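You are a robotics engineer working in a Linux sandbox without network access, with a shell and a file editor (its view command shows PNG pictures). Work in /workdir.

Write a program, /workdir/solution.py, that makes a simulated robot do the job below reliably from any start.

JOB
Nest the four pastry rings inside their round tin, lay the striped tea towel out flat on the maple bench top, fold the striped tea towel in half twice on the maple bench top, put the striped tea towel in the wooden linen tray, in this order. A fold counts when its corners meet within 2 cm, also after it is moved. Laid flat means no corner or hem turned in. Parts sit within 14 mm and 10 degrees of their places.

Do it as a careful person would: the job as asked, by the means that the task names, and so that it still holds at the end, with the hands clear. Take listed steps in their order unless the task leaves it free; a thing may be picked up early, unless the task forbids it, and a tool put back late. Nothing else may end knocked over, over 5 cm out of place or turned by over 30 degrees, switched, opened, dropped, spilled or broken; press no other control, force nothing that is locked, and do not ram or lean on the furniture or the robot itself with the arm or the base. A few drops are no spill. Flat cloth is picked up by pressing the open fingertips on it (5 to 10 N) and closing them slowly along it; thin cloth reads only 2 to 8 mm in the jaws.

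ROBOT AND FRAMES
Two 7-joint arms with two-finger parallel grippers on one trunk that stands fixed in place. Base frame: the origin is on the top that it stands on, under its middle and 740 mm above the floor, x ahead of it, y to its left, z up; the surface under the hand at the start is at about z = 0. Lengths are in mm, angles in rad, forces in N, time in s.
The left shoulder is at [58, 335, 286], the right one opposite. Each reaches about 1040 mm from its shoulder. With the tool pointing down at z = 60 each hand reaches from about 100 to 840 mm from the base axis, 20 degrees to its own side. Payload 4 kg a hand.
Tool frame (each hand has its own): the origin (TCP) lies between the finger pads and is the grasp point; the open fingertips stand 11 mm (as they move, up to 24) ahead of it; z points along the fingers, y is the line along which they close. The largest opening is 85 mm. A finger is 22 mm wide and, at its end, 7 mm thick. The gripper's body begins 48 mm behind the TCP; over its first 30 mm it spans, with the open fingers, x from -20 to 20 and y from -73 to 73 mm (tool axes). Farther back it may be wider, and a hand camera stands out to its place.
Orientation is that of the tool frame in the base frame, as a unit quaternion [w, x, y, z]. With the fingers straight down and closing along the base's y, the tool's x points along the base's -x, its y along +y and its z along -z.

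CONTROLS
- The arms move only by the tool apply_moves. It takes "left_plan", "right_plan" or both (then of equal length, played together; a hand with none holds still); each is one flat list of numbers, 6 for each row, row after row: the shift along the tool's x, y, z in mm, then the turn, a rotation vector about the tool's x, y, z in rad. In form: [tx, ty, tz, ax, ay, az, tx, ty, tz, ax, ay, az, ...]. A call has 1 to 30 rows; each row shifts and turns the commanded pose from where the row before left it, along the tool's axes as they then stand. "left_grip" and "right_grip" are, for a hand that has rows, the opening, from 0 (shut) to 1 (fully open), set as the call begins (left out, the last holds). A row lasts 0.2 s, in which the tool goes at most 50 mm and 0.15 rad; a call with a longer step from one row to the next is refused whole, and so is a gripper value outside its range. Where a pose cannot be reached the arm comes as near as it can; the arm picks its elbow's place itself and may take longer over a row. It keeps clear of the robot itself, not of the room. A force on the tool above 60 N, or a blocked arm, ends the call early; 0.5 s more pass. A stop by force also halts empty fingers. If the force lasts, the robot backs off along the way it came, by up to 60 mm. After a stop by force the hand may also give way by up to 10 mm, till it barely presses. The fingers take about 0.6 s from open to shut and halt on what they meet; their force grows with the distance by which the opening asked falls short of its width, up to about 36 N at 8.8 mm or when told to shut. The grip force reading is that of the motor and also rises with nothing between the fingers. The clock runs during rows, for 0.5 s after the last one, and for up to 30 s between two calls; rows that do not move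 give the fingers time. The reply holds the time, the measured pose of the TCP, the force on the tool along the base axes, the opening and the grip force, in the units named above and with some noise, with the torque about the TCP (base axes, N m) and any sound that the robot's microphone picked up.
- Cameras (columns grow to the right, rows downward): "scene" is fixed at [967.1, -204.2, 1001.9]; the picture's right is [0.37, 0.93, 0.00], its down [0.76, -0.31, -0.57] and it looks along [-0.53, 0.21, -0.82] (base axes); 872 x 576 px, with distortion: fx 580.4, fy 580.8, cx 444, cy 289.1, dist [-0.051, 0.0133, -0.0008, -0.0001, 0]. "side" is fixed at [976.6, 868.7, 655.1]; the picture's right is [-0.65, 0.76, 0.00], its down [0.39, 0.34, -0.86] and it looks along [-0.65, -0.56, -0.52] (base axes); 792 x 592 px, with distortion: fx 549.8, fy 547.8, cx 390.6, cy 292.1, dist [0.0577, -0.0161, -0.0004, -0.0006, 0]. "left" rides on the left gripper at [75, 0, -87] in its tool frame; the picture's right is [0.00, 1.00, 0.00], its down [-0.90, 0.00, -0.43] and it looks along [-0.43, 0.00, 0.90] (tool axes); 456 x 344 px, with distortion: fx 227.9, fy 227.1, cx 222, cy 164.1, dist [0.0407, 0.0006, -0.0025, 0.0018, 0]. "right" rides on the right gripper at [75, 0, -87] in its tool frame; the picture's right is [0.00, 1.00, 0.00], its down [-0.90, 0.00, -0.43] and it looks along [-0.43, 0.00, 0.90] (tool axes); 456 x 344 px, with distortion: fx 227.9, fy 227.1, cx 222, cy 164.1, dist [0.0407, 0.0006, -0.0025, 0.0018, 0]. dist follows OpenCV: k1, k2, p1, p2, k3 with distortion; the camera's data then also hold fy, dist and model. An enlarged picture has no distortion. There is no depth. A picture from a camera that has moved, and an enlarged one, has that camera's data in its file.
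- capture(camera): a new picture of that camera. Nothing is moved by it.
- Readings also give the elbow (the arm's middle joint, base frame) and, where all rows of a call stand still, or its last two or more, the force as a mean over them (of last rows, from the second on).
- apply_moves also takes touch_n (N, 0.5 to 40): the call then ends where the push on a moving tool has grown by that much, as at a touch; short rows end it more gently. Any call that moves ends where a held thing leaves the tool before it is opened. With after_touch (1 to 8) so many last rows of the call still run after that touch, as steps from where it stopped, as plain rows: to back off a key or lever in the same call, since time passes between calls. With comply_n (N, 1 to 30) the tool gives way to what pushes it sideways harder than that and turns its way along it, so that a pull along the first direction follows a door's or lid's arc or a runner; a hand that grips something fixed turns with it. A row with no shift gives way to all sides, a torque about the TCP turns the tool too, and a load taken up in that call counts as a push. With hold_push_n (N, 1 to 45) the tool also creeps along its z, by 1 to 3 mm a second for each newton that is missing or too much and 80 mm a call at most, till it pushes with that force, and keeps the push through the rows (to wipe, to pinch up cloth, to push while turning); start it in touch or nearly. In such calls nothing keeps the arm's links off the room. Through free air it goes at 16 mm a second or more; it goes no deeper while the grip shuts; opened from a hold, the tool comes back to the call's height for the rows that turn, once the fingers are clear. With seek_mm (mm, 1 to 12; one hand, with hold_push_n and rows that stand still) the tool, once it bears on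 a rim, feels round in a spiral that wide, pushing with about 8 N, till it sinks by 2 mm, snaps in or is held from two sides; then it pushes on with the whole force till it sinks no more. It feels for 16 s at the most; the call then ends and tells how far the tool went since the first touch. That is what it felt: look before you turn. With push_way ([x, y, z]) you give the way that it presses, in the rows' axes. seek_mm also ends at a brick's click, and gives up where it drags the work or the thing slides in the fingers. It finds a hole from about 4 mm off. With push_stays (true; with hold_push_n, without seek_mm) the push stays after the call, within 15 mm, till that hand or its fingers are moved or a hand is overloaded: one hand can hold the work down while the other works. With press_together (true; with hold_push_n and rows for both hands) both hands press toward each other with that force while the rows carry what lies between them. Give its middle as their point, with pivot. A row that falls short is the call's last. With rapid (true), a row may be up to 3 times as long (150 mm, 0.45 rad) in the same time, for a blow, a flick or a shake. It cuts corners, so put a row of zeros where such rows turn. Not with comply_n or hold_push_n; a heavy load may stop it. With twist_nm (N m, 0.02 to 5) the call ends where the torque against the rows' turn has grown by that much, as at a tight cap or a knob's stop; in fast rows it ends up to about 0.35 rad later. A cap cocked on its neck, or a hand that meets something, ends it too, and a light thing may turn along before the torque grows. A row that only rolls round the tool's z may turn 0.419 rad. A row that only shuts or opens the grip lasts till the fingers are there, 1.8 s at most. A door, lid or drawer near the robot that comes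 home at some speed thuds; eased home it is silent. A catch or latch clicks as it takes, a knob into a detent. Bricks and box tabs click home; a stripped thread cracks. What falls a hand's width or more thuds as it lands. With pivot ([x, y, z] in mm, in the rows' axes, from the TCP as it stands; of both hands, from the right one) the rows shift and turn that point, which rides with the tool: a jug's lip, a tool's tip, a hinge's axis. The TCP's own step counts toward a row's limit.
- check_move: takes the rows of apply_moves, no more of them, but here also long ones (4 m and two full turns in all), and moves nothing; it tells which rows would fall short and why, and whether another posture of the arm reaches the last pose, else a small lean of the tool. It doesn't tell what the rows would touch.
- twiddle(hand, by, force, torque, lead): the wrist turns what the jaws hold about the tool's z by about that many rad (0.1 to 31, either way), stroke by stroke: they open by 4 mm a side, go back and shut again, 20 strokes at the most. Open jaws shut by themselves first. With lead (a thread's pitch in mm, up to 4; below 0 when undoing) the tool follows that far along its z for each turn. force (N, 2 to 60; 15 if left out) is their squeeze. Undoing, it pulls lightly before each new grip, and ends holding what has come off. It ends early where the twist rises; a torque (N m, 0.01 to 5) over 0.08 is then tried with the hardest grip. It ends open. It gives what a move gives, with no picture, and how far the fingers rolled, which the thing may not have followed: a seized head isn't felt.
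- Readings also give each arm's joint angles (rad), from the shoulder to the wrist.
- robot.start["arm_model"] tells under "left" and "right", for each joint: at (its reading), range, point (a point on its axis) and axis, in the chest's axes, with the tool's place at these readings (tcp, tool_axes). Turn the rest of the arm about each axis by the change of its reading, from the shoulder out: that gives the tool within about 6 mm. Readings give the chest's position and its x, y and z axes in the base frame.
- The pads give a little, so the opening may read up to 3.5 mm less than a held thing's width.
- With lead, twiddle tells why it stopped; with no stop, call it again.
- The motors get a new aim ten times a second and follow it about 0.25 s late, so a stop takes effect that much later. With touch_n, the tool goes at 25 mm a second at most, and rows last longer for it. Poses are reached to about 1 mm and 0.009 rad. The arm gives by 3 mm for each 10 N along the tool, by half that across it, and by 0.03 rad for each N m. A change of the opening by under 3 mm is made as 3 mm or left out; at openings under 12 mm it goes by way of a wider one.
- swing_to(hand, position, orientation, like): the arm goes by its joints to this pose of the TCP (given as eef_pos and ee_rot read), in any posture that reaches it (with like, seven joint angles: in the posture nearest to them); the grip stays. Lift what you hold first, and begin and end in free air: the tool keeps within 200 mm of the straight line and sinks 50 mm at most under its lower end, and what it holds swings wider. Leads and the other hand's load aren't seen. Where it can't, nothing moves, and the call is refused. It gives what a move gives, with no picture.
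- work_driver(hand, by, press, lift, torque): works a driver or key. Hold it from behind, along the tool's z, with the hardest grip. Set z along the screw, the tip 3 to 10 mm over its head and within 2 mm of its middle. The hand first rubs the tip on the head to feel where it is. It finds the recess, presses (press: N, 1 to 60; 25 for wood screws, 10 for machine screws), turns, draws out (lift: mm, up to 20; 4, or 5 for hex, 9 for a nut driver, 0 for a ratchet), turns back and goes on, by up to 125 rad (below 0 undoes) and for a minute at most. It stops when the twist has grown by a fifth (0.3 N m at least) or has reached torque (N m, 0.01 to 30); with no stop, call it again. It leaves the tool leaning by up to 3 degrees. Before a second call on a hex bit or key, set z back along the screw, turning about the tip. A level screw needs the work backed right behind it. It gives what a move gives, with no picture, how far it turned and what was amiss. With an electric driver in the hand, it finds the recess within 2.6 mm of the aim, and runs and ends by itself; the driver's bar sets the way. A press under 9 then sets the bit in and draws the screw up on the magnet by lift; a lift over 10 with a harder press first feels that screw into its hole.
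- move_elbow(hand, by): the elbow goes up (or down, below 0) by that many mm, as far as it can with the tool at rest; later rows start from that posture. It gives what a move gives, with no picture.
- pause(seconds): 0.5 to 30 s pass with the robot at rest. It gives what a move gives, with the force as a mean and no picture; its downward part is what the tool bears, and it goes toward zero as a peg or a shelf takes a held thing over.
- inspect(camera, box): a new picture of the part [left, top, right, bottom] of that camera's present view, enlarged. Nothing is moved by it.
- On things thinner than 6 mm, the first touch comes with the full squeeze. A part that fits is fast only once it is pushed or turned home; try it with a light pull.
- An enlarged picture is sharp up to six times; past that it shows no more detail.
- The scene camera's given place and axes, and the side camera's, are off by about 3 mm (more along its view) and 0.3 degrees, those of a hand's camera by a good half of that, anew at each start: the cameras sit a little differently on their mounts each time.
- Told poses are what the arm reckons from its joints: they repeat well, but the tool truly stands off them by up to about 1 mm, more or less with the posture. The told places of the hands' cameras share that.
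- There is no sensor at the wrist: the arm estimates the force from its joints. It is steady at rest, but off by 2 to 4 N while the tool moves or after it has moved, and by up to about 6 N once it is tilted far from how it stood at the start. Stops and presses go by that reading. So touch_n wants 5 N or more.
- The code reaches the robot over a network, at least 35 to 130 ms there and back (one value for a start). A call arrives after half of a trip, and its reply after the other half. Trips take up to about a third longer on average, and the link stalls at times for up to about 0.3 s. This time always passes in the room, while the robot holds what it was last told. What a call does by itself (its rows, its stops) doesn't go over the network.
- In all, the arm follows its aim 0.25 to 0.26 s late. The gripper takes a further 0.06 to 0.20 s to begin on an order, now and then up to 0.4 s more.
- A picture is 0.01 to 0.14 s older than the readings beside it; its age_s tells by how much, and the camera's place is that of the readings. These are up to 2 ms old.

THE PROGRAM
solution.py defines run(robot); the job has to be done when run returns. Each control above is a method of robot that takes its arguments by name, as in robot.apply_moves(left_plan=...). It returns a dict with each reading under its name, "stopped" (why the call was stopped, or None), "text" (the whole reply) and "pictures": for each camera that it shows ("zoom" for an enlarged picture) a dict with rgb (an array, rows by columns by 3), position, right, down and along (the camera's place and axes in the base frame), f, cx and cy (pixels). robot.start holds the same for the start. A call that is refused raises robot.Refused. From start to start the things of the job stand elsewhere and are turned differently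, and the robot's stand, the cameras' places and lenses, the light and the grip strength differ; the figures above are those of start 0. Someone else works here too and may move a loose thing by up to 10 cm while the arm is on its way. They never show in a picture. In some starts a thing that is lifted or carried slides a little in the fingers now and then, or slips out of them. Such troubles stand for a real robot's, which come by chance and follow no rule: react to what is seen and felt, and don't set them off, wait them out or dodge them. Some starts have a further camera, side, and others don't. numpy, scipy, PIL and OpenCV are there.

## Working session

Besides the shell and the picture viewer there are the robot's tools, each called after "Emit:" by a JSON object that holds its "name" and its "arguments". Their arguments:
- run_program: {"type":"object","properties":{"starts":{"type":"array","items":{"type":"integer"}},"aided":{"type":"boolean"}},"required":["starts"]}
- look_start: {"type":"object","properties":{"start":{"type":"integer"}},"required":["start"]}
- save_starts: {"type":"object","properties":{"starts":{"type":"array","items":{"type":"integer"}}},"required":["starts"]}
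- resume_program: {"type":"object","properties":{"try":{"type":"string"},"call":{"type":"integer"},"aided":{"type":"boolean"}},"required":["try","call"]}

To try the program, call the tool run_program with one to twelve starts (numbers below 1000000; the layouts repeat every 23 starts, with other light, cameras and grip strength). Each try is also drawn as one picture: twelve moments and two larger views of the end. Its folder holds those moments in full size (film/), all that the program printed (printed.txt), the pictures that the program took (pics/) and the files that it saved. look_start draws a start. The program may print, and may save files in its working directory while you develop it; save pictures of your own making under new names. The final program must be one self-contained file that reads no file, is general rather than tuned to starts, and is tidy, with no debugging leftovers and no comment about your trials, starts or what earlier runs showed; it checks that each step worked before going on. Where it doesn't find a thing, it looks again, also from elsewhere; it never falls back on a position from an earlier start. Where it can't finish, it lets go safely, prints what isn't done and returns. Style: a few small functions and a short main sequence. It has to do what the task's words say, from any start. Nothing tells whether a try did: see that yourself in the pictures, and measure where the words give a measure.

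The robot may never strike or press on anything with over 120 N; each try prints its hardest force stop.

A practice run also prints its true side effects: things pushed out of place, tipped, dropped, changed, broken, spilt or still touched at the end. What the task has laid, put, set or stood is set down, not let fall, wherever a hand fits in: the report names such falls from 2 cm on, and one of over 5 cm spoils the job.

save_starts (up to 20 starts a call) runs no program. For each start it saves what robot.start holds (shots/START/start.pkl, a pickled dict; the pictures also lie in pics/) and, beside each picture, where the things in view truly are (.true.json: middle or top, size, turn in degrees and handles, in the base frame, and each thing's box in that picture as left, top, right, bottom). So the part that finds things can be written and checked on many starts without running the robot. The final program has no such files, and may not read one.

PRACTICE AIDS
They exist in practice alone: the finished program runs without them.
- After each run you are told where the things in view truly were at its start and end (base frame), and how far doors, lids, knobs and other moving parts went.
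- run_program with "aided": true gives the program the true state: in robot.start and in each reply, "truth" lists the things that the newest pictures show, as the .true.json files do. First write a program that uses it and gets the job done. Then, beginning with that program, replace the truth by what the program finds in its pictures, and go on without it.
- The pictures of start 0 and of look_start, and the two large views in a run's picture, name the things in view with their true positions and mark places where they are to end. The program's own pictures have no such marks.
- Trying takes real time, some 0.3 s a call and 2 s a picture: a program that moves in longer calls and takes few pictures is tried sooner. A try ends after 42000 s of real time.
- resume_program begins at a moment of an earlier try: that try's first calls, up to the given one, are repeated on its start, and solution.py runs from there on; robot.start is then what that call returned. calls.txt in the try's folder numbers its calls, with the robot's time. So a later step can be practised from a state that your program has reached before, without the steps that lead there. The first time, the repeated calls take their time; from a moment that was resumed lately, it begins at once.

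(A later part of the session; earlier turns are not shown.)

```bash
cd /workdir && cat src/30_robot.py src/40_rings.py src/80_main.py src/90_debug.py
```

```text
# ---------------------------------------------------------------- the robot

SHOULDERS = {"left": np.array([60.0, 330.0, 286.0]), "right": np.array([60.0, -330.0, 286.0])}
CAMERA_IN_TOOL = np.array([75.0, 0.0, -87.0])
PARKED = {"left": np.array([300.0, 640.0, 330.0]), "right": np.array([300.0, -440.0, 400.0])}
MAX_OPENING = 85
TRAVEL_HEIGHT = 120


def tip_length(opening):
    """How far the fingertips stand ahead of the TCP."""
    return np.sqrt(57 ** 2 - (opening / 2 - 5.5) ** 2) - 32.7


def hand_boxes(opening):
    """The hand as boxes in the tool frame, each with its low and high corner: four of the fingers, body, camera."""
    tip, gap = tip_length(opening), opening / 2
    finger = [([-11, gap, tip - 20], [11, gap + 9, tip]), ([-19, 0.6 * gap, -50], [19, gap + 31, tip - 27])]
    mirrored = [([a[0], -b[1], a[2]], [b[0], -a[1], b[2]]) for a, b in finger]
    return np.array(finger + mirrored + [([-38, -45, -220], [38, 45, -65]), (CAMERA_IN_TOOL - 20, CAMERA_IN_TOOL + 20)])


def clearance(pose, opening, obstacles):
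    """The least distance from the hand at this pose to any of these points."""
    local = ((obstacles - pose.at) @ pose.axes)[:, None]
    low, high = hand_boxes(opening).transpose(1, 0, 2)
    beyond = np.maximum(low - local, local - high)
    return (norm(np.maximum(beyond, 0)) + np.minimum(beyond.max(-1), 0)).min(initial=1e3)


def easy_yaw(hand, at, yaw=None, period=np.pi):
    """The yaw in the middle of the wrist's range at a place, or the equivalent of a yaw that is nearest to it."""
    middle = bearing(at[:2] - SHOULDERS[hand][:2]) - np.pi
    return middle if yaw is None else middle + (yaw - middle + period / 2) % period - period / 2


def leaning(lean, yaw):
    """Tool axes at a yaw, leant over by a level rotation vector."""
    return turned(lean) @ downward(yaw)


def lean_and_yaw(hand, pose):
    lean = turn_onto(-UP, pose.axes[:, 2])
    yaw = bearing(-(lean.T @ pose.axes)[:, 0])
    return Rotation.from_matrix(lean).as_rotvec(), easy_yaw(hand, pose.at, yaw, 2 * np.pi)


def between(hand, a, b, count):
    """Poses along the straight way from a to b, with the wrist turning the way that its range allows."""
    (lean_a, yaw_a), (lean_b, yaw_b) = lean_and_yaw(hand, a), lean_and_yaw(hand, b)
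    return [Pose(a.at + (b.at - a.at) * t, leaning(lean_a + (lean_b - lean_a) * t, yaw_a + (yaw_b - yaw_a) * t))
            for t in np.arange(1, count + 1) / count]


def row_count(hand, a, b, step):
    (lean_a, yaw_a), (lean_b, yaw_b) = lean_and_yaw(hand, a), lean_and_yaw(hand, b)
    turn = norm(lean_b - lean_a) + abs(yaw_b - yaw_a)
    return int(np.ceil(max(norm(b.at - a.at) / step, turn / 0.145, 1e-3)))


def as_rows(poses):
    return [float(value) for a, b in zip(poses, poses[1:])
            for value in (*a.axes.T @ (b.at - a.at), *Rotation.from_matrix(a.axes.T @ b.axes).as_rotvec())]


def shifted(pose, shift):
    return Pose(pose.at + shift, pose.axes)


def view_pose(target, distance, yaw):
    """The upright hand pose whose camera has the target in the middle of the view that the fingers leave free."""
    axes = downward(yaw)
    return Pose(target - axes @ (distance * unit([-0.19, 0, 1]) + CAMERA_IN_TOOL), axes)


def mount_error(picture, pose):
    """How far a hand camera sits from its told place, in the tool frame, by where it sees the open fingers' edges."""
    field = edge_distance(morph(tints(picture["rgb"], picture["wood"])[0] < -0.85, cv2.MORPH_OPEN, 2))
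    edges = np.concatenate([np.linspace([7.5, 42.6, 11], [-4.5, 42.6, 11], 8),
                            np.linspace([-10.5, 42.6, 5], [-10.5, 42.6, -13], 8)])
    edges, error = np.concatenate([edges, edges * [1, -1, 1]]), np.zeros(3)
    for softness in (7, 1):
        fit = least_squares(lambda e: sample(field, project(picture, pose.at + (edges - e) @ pose.axes.T), 30),
                            error, loss="cauchy", f_scale=softness)
        error = fit.x
    return error if np.mean(np.abs(fit.fun) < 1.5) > 0.8 else np.zeros(3)


class Bot:
    """The robot's controls in terms of poses in the base frame."""

    def __init__(self, robot):
        self.robot, self.readings, self.wood, self.mounts = robot, robot.start, {}, {}

    def pose(self, hand):
        w, x, y, z = self.readings[hand + "_ee_rot"]
        return Pose(np.array(self.readings[hand + "_eef_pos"], float), Rotation.from_quat([x, y, z, w]).as_matrix())

    def opening(self, hand):
        return self.readings[hand + "_grip_width"]

    def holds(self, hand):
        return self.readings[hand + "_grasp_force"] > 8 and self.opening(hand) > 0.8

    def send(self, paths, grips=None, **options):
        """Play lists of poses, one row from each to the next; gives the reason if that was stopped."""
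        options.update({hand + "_grip": min(opening / MAX_OPENING, 1.0) for hand, opening in (grips or {}).items()})
        for first in range(0, len(next(iter(paths.values()))) - 1, 30):
            plans = {hand + "_plan": as_rows(path[first:first + 31]) for hand, path in paths.items()}
            self.readings = self.robot.apply_moves(**plans, **options)
            if self.readings["stopped"]:
                return self.readings["stopped"]
        return None

    def route(self, ways, step, rest=0):
        """Rows through lists of waypoints, which the hands pass at the same moments."""
        paths = {hand: [self.pose(hand)] for hand in ways}
        for goals in zip(*ways.values()):
            count = max(row_count(hand, paths[hand][-1], goal, step) for hand, goal in zip(ways, goals))
            for hand, goal in zip(ways, goals):
                paths[hand] += between(hand, paths[hand][-1], goal, count)
        return {hand: path + path[-1:] * rest for hand, path in paths.items()}

    def follow(self, ways, step=48, grips=None, rest=0):
        stopped = self.send(self.route(ways, step, rest), grips)
        if stopped:
            raise Trouble(stopped)
        for hand, way in ways.items():
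            if norm(self.pose(hand).at - way[-1].at) > 15:
                raise Trouble(f"the {hand} hand did not get to its goal")

    def move(self, hand, *way, step=48, grip=None, rest=0):
        self.follow({hand: way}, step, None if grip is None else {hand: grip}, rest)

    def feel(self, hand, shift, step):
        """Move slowly until the tool meets something; tells whether it did."""
        stopped = self.send(self.route({hand: [shifted(self.pose(hand), shift)]}, step), touch_n=6)
        if stopped and "as much as was asked" not in stopped:
            raise Trouble(stopped)
        return bool(stopped)

    def grip(self, grips):
        self.send({hand: [self.pose(hand)] * 2 for hand in grips}, grips)

    def rise(self, hands, z):
        low = [hand for hand in hands if self.pose(hand).at[2] < z]
        if low:
            self.follow({hand: [Pose(at_height(self.pose(hand).at, z), self.pose(hand).axes)] for hand in low})

    def park(self, hands):
        """Raise the hands and take them to their own sides, out of the fixed camera's view of the work."""
        self.rise(hands, TRAVEL_HEIGHT)
        self.follow({hand: [Pose(PARKED[hand], downward(easy_yaw(hand, PARKED[hand])))] for hand in hands},
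                    grips={hand: MAX_OPENING for hand in hands})

    def calibrate(self):
        """Have each hand's camera look at its own fingertips against the bare back of the bench."""
        places = {"left": np.array([280.0, 330.0, 220.0]), "right": np.array([240.0, -140.0, 200.0])}
        self.follow({hand: [Pose(at, downward(-np.pi))] for hand, at in places.items()},
                    grips={hand: MAX_OPENING for hand in HANDS}, rest=2)
        for hand in HANDS:
            pose = self.pose(hand)
            tips = pose.at + np.array(list(product((-25, 25), (-55, 55), [11]))) @ pose.axes.T
            self.mounts[hand] = mount_error(self.look(hand, tips), pose)

    def look(self, camera, around=None):
        """A picture, enlarged to what holds these points, with the wood's colour and where no robot is in the way."""
        if around is None or camera not in self.wood:
            picture = self.annotate(self.robot.capture(camera=camera)["pictures"][camera], camera)
            if around is None:
                return picture
        pixels = project(self.camera_now(camera), around)
        size = self.robot.start["pictures"][camera]["rgb"].shape[1::-1]
        low, high = np.clip(pixels.min(0), 0, np.subtract(size, 30)), np.clip(pixels.max(0), 30, size)
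        box = [int(v) for v in (*low, *np.maximum(high, low + 30))]
        return self.annotate(self.robot.inspect(camera=camera, box=box)["pictures"]["zoom"], camera)

    def camera_now(self, camera):
        picture = dict(self.robot.start["pictures"][camera])
        if camera in HANDS:
            then, now = Bot(self.robot).pose(camera), self.pose(camera)
            turn = now.axes @ then.axes.T
            picture.update({axis: turn @ picture[axis] for axis in ("right", "down", "along")},
                           position=now.at + turn @ (picture["position"] - then.at))
        return picture

    def annotate(self, picture, camera):
        if camera in self.mounts:
            picture = dict(picture, position=picture["position"] + self.pose(camera).axes @ self.mounts[camera])
        picture = dict(picture, clear=(~self.own_body(picture, camera)).astype(np.float32))
        if camera not in self.wood:
            pixels = project(picture, np.array(list(product(range(120, 560, 6), range(-120, 400, 6), [0]))))
            columns, rows = pixels[sample(picture["clear"], pixels) > 0.99].astype(int).T
            rgb = picture["rgb"][rows, columns].astype(np.float32)
            warmth = rgb[:, 0] / (rgb[:, 2] + 1)
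            self.wood[camera] = np.median(rgb[warmth > 0.85 * np.percentile(warmth, 70)], 0)
        return dict(picture, wood=self.wood[camera])

    def own_body(self, picture, camera):
        """The pixels that the robot's hands and arms cover."""
        parts = []
        for hand in HANDS:
            pose, shoulder = self.pose(hand), SHOULDERS[hand]
            boxes = hand_boxes(self.opening(hand)) + np.array([[-1.5], [1.5]])
            parts += [pose.at + np.array(list(product(*box.T))) @ pose.axes.T
                      for box in (boxes[:4] if hand == camera else boxes)]
            joints = [at_height(shoulder, 0), shoulder, np.array(self.readings[hand + "_elbow"], float),
                      pose.at - 310 * pose.axes[:, 2], pose.at - 190 * pose.axes[:, 2]]
            for a, b in list(zip(joints, joints[1:]))[:1 if hand == camera else None]:
                parts.append(np.concatenate([circle(end, unit(b - a), 58, 12) for end in np.linspace(a, b, 8)]))
        parts.append(np.concatenate([circle(z * UP, UP, 60, 12) for z in (0, 120)]))
        covered = np.zeros(picture["rgb"].shape[:2], bool)
        for points in parts:
            ahead = (points - picture["position"]) @ picture["along"] > 0.55 * norm(points - picture["position"])
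            covered |= hull_mask(covered.shape, project(picture, points[ahead]))
        return covered


# ---------------------------------------------------------------- the rings

RingScene = namedtuple("RingScene", "tin rings towel board")

RING_ZONE = Rect(np.array([400.0, 410.0]), 0, (400, 600))
RING_VIEWS = [((420, 480), -np.pi), ((400, 280), -np.pi), ((380, 420), -np.pi / 2)]
RING_GRIP_DEPTH = 12
LEVEL = 0.14  # a round thing that seems to lean less than this stands level


def ring_pictures(bot):
    """Pictures of the rings' side of the bench, each from somewhere else."""
    outline = at_height(rect_outline(RING_ZONE), 20)
    bot.park(["left"])
    yield bot.look("scene", outline)
    for middle, yaw in RING_VIEWS:
        bot.move("left", view_pose(at_height(middle, 20), 450, yaw))
        yield bot.look("left", outline)


def survey_rings(bot, wanted):
    """Rough places of the tin and the rings, from further views while one that is wanted is missing."""
    tin, board, rings, towel = None, None, {}, np.zeros((0, 2))
    for picture in ring_pictures(bot):
        plan = Plan([picture], *rect_corners(RING_ZONE)[[2, 0]], 20, 1.5)
        tin = find_tin(plan) if tin is None else tin
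        board = board or find_board([picture])
        cloth = towel_mask(plan, tin)
        towel = np.concatenate([towel, plan.points[::3, ::3][cloth[::3, ::3]]])
        seen = {colour: find_ring(plan, colour, cloth) for colour in RINGS}
        rings = {**{colour: at for colour, at in seen.items() if at is not None}, **rings}
        if tin is not None and board and wanted in rings:
            return RingScene(tin, rings, towel, board)
    raise Trouble(f"the tin, the board or the {wanted} ring is nowhere to be seen")


def aligned(scene, tin):
    """The survey, shifted so that its tin lies where a close look has found it."""
    shift = tin.at[:2] - scene.tin
    if norm(shift) > 35:
        raise Trouble("the tin is not where it was")
    return RingScene(scene.tin + shift, {colour: at + shift for colour, at in scene.rings.items()},
                     scene.towel + shift, scene.board._replace(at=scene.board.at + shift))


def obstacles(scene, without):
    """Points on all that a hand must keep clear of."""
    points = [at_height(scene.towel, z) for z in (5, 20)]
    things = {"tin": (scene.tin, TIN_DIAMETER, (24,)), **{c: (at, RINGS[c], (24, 38)) for c, at in scene.rings.items()}}
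    for name, (at, diameter, heights) in things.items():
        if name != without:
            points += [circle(at_height(at, z), UP, diameter / 2, 36) for z in heights]
    return np.concatenate(points)


def top_grasp(top, axis, diameter, yaw, depth=RING_GRIP_DEPTH):
    """The pose that takes a round thing across its upper end."""
    return Pose(top + axis * (tip_length(diameter) - depth), turn_onto(UP, axis) @ downward(yaw))


def best_yaw(top, axis, diameter, avoid):
    """The yaw that leaves the open fingers most room."""
    middle, opening = easy_yaw("left", top), min(diameter + 18, MAX_OPENING)
    return max(middle + np.linspace(-np.pi / 2, np.pi / 2, 25), key=lambda yaw: min(
        clearance(top_grasp(top, axis, diameter, yaw), opening, avoid), 25) - abs(yaw - middle))


def two_views(bot, at, yaw, opening, finder):
    """Close pictures of a thing, from straight above and from where the hand stands over it, and its rough place."""
    axes, pictures = downward(yaw), []
    for back, z, radius in ((55, TRAVEL_HEIGHT + 40, 75), (0, TRAVEL_HEIGHT, 55)):
        bot.move("left", Pose(at_height(at, z) - back * axes[:, 0], axes), grip=opening, rest=1)
        pictures.append(bot.look("left", ball(at_height(at, 22), radius)))
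        at = finder(Plan(pictures, at - 70, at + 70, 22, 1.0))
        if at is None:
            raise Trouble("a thing is not where it was")
    return pictures, at


def measure_tin(bot, at):
    """The tin, and how many rings, from the smallest on, stand in it."""
    pictures, at = two_views(bot, at, easy_yaw("left", at), MAX_OPENING, find_tin)
    heights = (BOARD_HEIGHT + TIN_HEIGHT, TIN_HEIGHT)
    for tin in filter(None, (fit_level_tin(pictures[0], at_height(at, z)) for z in heights)):
        nested = len(list(takewhile(lambda colour: ring_in_tin(pictures, tin, colour), RINGS)))
        if nested:
            return tin, nested
    tin = fit_tin(pictures, Round(at_height(at, 22), UP))
    if tin is None:
        raise Trouble("the tin's rim is not clearly seen")
    if tilt(tin.axis) < LEVEL:
        tin = Round(at_height(tin.at, min(heights, key=lambda z: abs(z - tin.at[2]))), UP)
    return tin, 0


def measure_ring(bot, scene, colour):
    """A ring, and the scene with the towel as it is seen from straight above that ring."""
    at = scene.rings[colour]
    yaw = best_yaw(at_height(at, 34), UP, RINGS[colour], obstacles(scene, colour))
    pictures, at = two_views(bot, at, yaw, RINGS[colour] + 18, lambda plan: find_ring(plan, colour, towel_mask(plan)))
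    ring = fit_ring(pictures, colour, ring_guesses(at))
    if ring is None:
        raise Trouble(f"the {colour} ring is not clearly seen")
    if tilt(ring.axis) < LEVEL:
        ring = Round(ring_top(ring) - UP * RING_HEIGHT / 2, UP)
    plan = Plan(pictures[:1], at - 80, at + 80, 22, 3.0)
    cloth = towel_mask(plan, scene.tin) & (norm(plan.points - ring.at[:2]) > RINGS[colour] / 2 + 2)
    return ring, scene._replace(towel=plan.points[cloth])


def take(bot, grasp, diameter, lift):
    """Close the left hand on a round thing and lift it; the last stretch in is felt."""
    inward = grasp.axes[:, 2]
    bot.move("left", Pose(at_height(grasp.at - 45 * inward, TRAVEL_HEIGHT), grasp.axes), shifted(grasp, -45 * inward),
             shifted(grasp, -20 * inward), grip=min(diameter + 18, MAX_OPENING))
    if bot.feel("left", grasp.at - bot.pose("left").at, 5) and norm(bot.pose("left").at - grasp.at) > 4:
        raise Trouble("the fingers met something on the way in")
    bot.grip({"left": diameter - 7})
    bot.move("left", shifted(bot.pose("left"), lift * UP), step=25)
    if not diameter - 5.5 < bot.opening("left") < diameter + 1.5:
        raise Trouble("the fingers did not get hold")


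def set_down(bot, drop, diameter):
    """Lower what the left hand holds by about this much, until it stands, and draw the hand away."""
    goal = bot.pose("left").at[2] - drop
    touched = drop > 5 and bot.feel("left", (3 - drop) * UP, 4)
    if touched and bot.pose("left").at[2] > goal + 7:
        bot.move("left", shifted(bot.pose("left"), 12 * UP))
        return False
    if not touched:
        bot.feel("left", (goal - 4 - bot.pose("left").at[2]) * UP, 1.2)
    bot.grip({"left": diameter + 10})
    pose = bot.pose("left")
    bot.move("left", shifted(pose, -25 * pose.axes[:, 2]), shifted(pose, -25 * pose.axes[:, 2] + 40 * UP), step=30)
    return True


def level_tin(bot, scene, tin):
    """Set a tin that hangs off the board's edge a little further onto the board."""
    avoid = obstacles(scene, "tin")
    yaw = best_yaw(tin.at, tin.axis, TIN_DIAMETER, np.concatenate([avoid, board_points(scene.board)]))
    grasp = top_grasp(tin.at, tin.axis, TIN_DIAMETER, yaw, 8)
    spots = np.concatenate([circle(at_height(tin.at, BOARD_HEIGHT + TIN_HEIGHT), UP, r, 24) for r in (24, 30, 36)])
    spot = max(spots, key=lambda spot: min(
        -outside_by(scene.board, spot), 4 * (norm(avoid[:, :2] - spot[:2]).min() - TIN_DIAMETER / 2),
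        4 * clearance(top_grasp(spot, UP, TIN_DIAMETER, yaw, 8), MAX_OPENING, avoid)))
    take(bot, grasp, TIN_DIAMETER, 16)
    bot.move("left", shifted(top_grasp(spot, UP, TIN_DIAMETER, yaw, 8), 10 * UP), step=20)
    if not set_down(bot, 10, TIN_DIAMETER):
        raise Trouble("the tin met something on its way down")


def board_points(board):
    grid = np.array(list(product(*(np.linspace(-side / 2, side / 2, side // 8) for side in board.size))))
    return at_height(board.at + grid @ rect_axes(board), BOARD_HEIGHT)


def slanted_grasp(middle, diameter, yaw, pitch):
    axes = downward(yaw, pitch)
    return Pose(middle - axes[:, 2] * (tip_length(diameter) - 3), axes)


def first_reachable(bot, poses, purpose):
    for pose in poses[:25]:
        rows = as_rows([bot.pose("left")] + between("left", bot.pose("left"), pose, 6))
        if "short" not in bot.robot.check_move(left_plan=rows)["text"]:
            return pose
    raise Trouble("there is no room to " + purpose)


def free_spots(scene, colour, near):
    """Where the middle of a ring would be on level spots with room around them, the nearest first."""
    radius, others = RINGS[colour] / 2, obstacles(scene, colour)[:, :2]
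    spots = sorted((near[:2] + offset for offset in product(range(-160, 161, 20), repeat=2)),
                   key=lambda spot: norm(spot - near[:2]))
    return [at_height(spot, RING_HEIGHT / 2 + BOARD_HEIGHT * (outside_by(scene.board, spot) < 0)) for spot in spots
            if abs(outside_by(scene.board, spot)) > radius + 15 and norm(others - spot).min() > radius + 25
            and 310 < spot[0] < 520 and spot[1] < scene.board.at[1] + 130]


def stand_up(bot, scene, colour, ring):
    """Take a ring that lies on its side across its middle, turn it a quarter turn and stand it on a free spot."""
    diameter, pitch, others = RINGS[colour], 0.6, obstacles(scene, colour)
    avoid = np.concatenate([others, board_points(scene.board)])
    grasps = [slanted_grasp(ring.at, diameter, bearing(side * ring.axis), -pitch) for side in (1, -1)]
    grasp = first_reachable(bot, sorted(grasps, key=lambda pose: -clearance(pose, diameter + 18, avoid)),
                            f"take the {colour} ring")
    places = [slanted_grasp(spot, diameter, easy_yaw("left", spot) + turn, np.pi / 2 - pitch)
              for spot in free_spots(scene, colour, ring.at)[:12:2] for turn in (0, -0.7, 0.7, -1.4, 1.4)]
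    place = first_reachable(bot, [pose for pose in places if clearance(pose, diameter + 10, avoid) > 5
                                  and clearance(pose, diameter + 10, others) > 15], f"stand the {colour} ring up")
    take(bot, grasp, diameter, 44)
    bot.move("left", shifted(place, 42 * UP), shifted(place, 10 * UP), step=30)
    if not set_down(bot, 10, diameter):
        raise Trouble(f"the {colour} ring met something on its way down")


def tin_from_above(bot, tin, colour):
    """With the left camera over the tin: the tin, and what this ring has to go around, as they are now."""
    picture, place = bot.look("left", ball(tin.at, 50)), list(RINGS).index(colour)
    tin = fit_level_tin(picture, tin.at)
    inner = ring_in_tin([picture], tin, list(RINGS)[place - 1]) if tin and place else tin
    if inner is None:
        raise Trouble("the tin is not where it was")
    return tin, inner


def lower_into_tin(bot, colour, in_hand, tin):
    """Lower the held ring around the smaller ones, draw them with it to the tin's middle and set it down."""
    axes, gap, overlap = downward(easy_yaw("left", tin.at)), 8, 10
    hover = tin.at + (TIN_FLOOR - TIN_HEIGHT + 1.5 * RING_HEIGHT + gap) * UP
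    beside = hover - 66 * axes[:, 0]
    bot.move("left", Pose(beside - axes @ in_hand, axes), rest=1)
    tin, inner = tin_from_above(bot, tin, colour)
    held = Round(bot.pose("left").at + axes @ in_hand, UP)
    slid = slid_down(bot.look("left", ball(held.at, RINGS[colour] / 2 + 22)), colour, held)
    above = Pose(at_height(inner.at, hover[2] + slid) - axes @ in_hand, axes)
    bot.move("left", Pose(beside + slid * UP - axes @ in_hand, axes), above, step=30, rest=1)
    bot.move("left", above)
    if not bot.feel("left", -(gap + overlap) * UP, 3):
        bot.move("left", shifted(above, at_height(tin.at - inner.at, -gap - overlap)), step=3)
        if set_down(bot, RING_HEIGHT - overlap, RINGS[colour]):
            return True
    bot.move("left", Pose(at_height(bot.pose("left").at, above.at[2]), axes), step=15)
    return False


def nest_ring(bot, scene, colour, ring, tin):
    """Carry a standing ring to the tin, low, and put it in; if it does not go in, take it to a free spot."""
    yaw = best_yaw(ring_top(ring), ring.axis, RINGS[colour], obstacles(scene, colour))
    grasp = top_grasp(ring_top(ring), ring.axis, RINGS[colour], yaw)
    in_hand, carry = (ring.at - grasp.at) @ grasp.axes, BOARD_HEIGHT + 1.5 * RING_HEIGHT + 10
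    take(bot, grasp, RINGS[colour], carry - ring.at[2])
    try:
        if not any(lower_into_tin(bot, colour, in_hand, tin) for _ in range(2)):
            raise Trouble(f"the {colour} ring does not go down into the tin")
    except Trouble:
        for spot in free_spots(scene, colour, ring.at)[:bot.holds("left")]:
            bot.move("left", Pose(at_height(spot, carry + in_hand[2]), downward(easy_yaw("left", spot))))
        raise


def next_ring_step(bot, count):
    """Level the tin, stand the next ring up or nest it, whichever is due; gives how many rings should be nested."""
    colour = list(RINGS)[min(count, len(RINGS) - 1)]
    scene = survey_rings(bot, colour)
    tin, nested = measure_tin(bot, scene.tin)
    if nested == len(RINGS):
        return None
    if nested != count:
        return nested
    scene = aligned(scene, tin)
    if tilt(tin.axis) > LEVEL:
        level_tin(bot, scene, tin)
        return count
    ring, scene = measure_ring(bot, scene, colour)
    if tilt(ring.axis) > 0.8:
        stand_up(bot, scene, colour, ring)
        return count
    nest_ring(bot, scene, colour, ring, tin)
    return count + 1


def nest_rings(bot):
    count = 0
    for _ in range(16):
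        try:
            count = next_ring_step(bot, count)
        except Trouble as trouble:
            print("Trying again:", trouble)
            let_go(bot)
        if count is None:
            return
    raise Trouble("the rings would not all go into the tin")


def let_go(bot):
    """Set down whatever the left hand holds, and raise it."""
    if bot.holds("left"):
        with suppress(Trouble):
            bot.feel("left", -bot.pose("left").at[2] * UP, 3)
    bot.grip({"left": bot.opening("left") + 12})
    bot.rise(["left"], TRAVEL_HEIGHT)


def run(robot):
    bot = Bot(robot)
    bot.calibrate()
    bot.park(HANDS)
    nest_rings(bot)


# ================= development only
import builtins, functools, pickle, time, traceback
_log = open('log.txt', 'w'); _S = {'n': 0, 'pics': []}
def _fmt(v):
    if isinstance(v, Round): return f"R({np.round(v.at,1).tolist()} t{np.degrees(tilt(v.axis)):.0f})"
    if isinstance(v, Pose): return f"P({np.round(v.at).tolist()})"
    if isinstance(v, Rect): return f"Rect({np.round(v.at).tolist()} {np.degrees(v.angle):.1f} {np.round(v.size).tolist()})"
    if isinstance(v, np.ndarray): return str(np.round(v, 1).tolist()) if v.size < 17 else f'arr{v.shape}'
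    if isinstance(v, dict): return 'pic' if 'rgb' in v else '{' + ','.join(f'{k}:{_fmt(x)}' for k, x in v.items()) + '}'
    if isinstance(v, (list, tuple)): return '[' + ','.join(map(_fmt, v[:8])) + ']'
    if isinstance(v, (float, np.floating)): return f'{v:.2f}'
    if isinstance(v, (Bot, Plan)): return ''
    return str(v)
def log(*a): builtins.print(f"[{_S['n']}|{_S.get('t',0):.0f}]", *map(_fmt, a), file=_log, flush=True)
def print(*a): log("PRINT", *a)
def _truth(name):
    for o in _S.get('truth', []):
        if name in o['name'] and 'centre' in o:
            if 'own_corners' in o: return {k: v for k, v in o.items() if k not in ('box', 'name', 'corners', 'centre')}
            return o['centre'], o['tilt']
class _Spy:
    def __init__(s, r):
        s.r = r; s.start = r.start; s.Refused = r.Refused
        if len(s.start.get('pictures') or {}) < 3:
            reps = {c: r.capture(camera=c) for c in ('left', 'right', 'scene')}
            s.start = dict(r.start if 'left_eef_pos' in r.start else r.pause(seconds=0.5), pictures={c: p['pictures'][c] for c, p in reps.items()}, truth=reps['scene'].get('truth'))
    def __getattr__(s, name):
        def call(**kw):
            rep = getattr(s.r, name)(**kw); _S['n'] += 1
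            if 't' in rep: _S['t'] = rep['t']
            if rep.get('truth'): _S['truth'] = rep['truth']
            extra = [l for l in rep['text'].split('\n') if not l.startswith(('left_', 'right_', 'chest', 't:', 'left joints', 'right joints'))]
            if name == 'apply_moves':
                log('   mv', *[f"{h[0]}{np.round(rep[h+'_eef_pos']).astype(int).tolist()} F{np.round(rep[h+'_ft_force']).astype(int).tolist()} w{rep[h+'_grip_width']}/{rep[h+'_grasp_force']}" for h in HANDS if h + '_plan' in kw], len(kw.get('left_plan', kw.get('right_plan'))) // 6, *extra)
            elif name not in ('capture', 'inspect'): log('   ', name, *extra)
            return rep
        return call
def _trace(name, truth=None):
    f = globals().get(name)
    if f is None: return
    @functools.wraps(f)
    def g(*a, **k):
        if truth is None: log('>', name, *a)
        try: r = f(*a, **k)
        except Trouble as e: log('! ', name, str(e)); raise
        if truth is not None or r is not None: log('<', name, r, *([] if not truth else ['TRUE', _truth(truth(a))]))
        return r
    globals()[name] = g
_look = Bot.look
def _look2(s, camera, around=None):
    p = _look(s, camera, around)
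    pickle.dump(dict(p, clear=p['clear'].astype(np.uint8), camera=camera, truth=_S.get('truth')), open(f"p{_S['n']:03d}.pkl", 'wb')); return p
Bot.look = _look2
for _n in ('survey_rings', 'level_tin', 'stand_up', 'nest_ring', 'let_go', 'set_down'): _trace(_n)
_trace('fit_tin', lambda a: 'round tin'); _trace('fit_ring', lambda a: a[1] + ' pastry'); _trace('ring_in_tin', lambda a: a[2] + ' pastry'); _trace('mount_error', 0); _trace('slid_down', 0); _trace('fit_level_tin', lambda a: 'round tin'); _trace('lower_into_tin')
_run = run
def run(robot):
    t0 = time.time()
    try: _run(_Spy(robot))
    except Exception: log(traceback.format_exc()); builtins.print(traceback.format_exc().strip().split('\n')[-1][:120])
    log('real', time.time() - t0)
```

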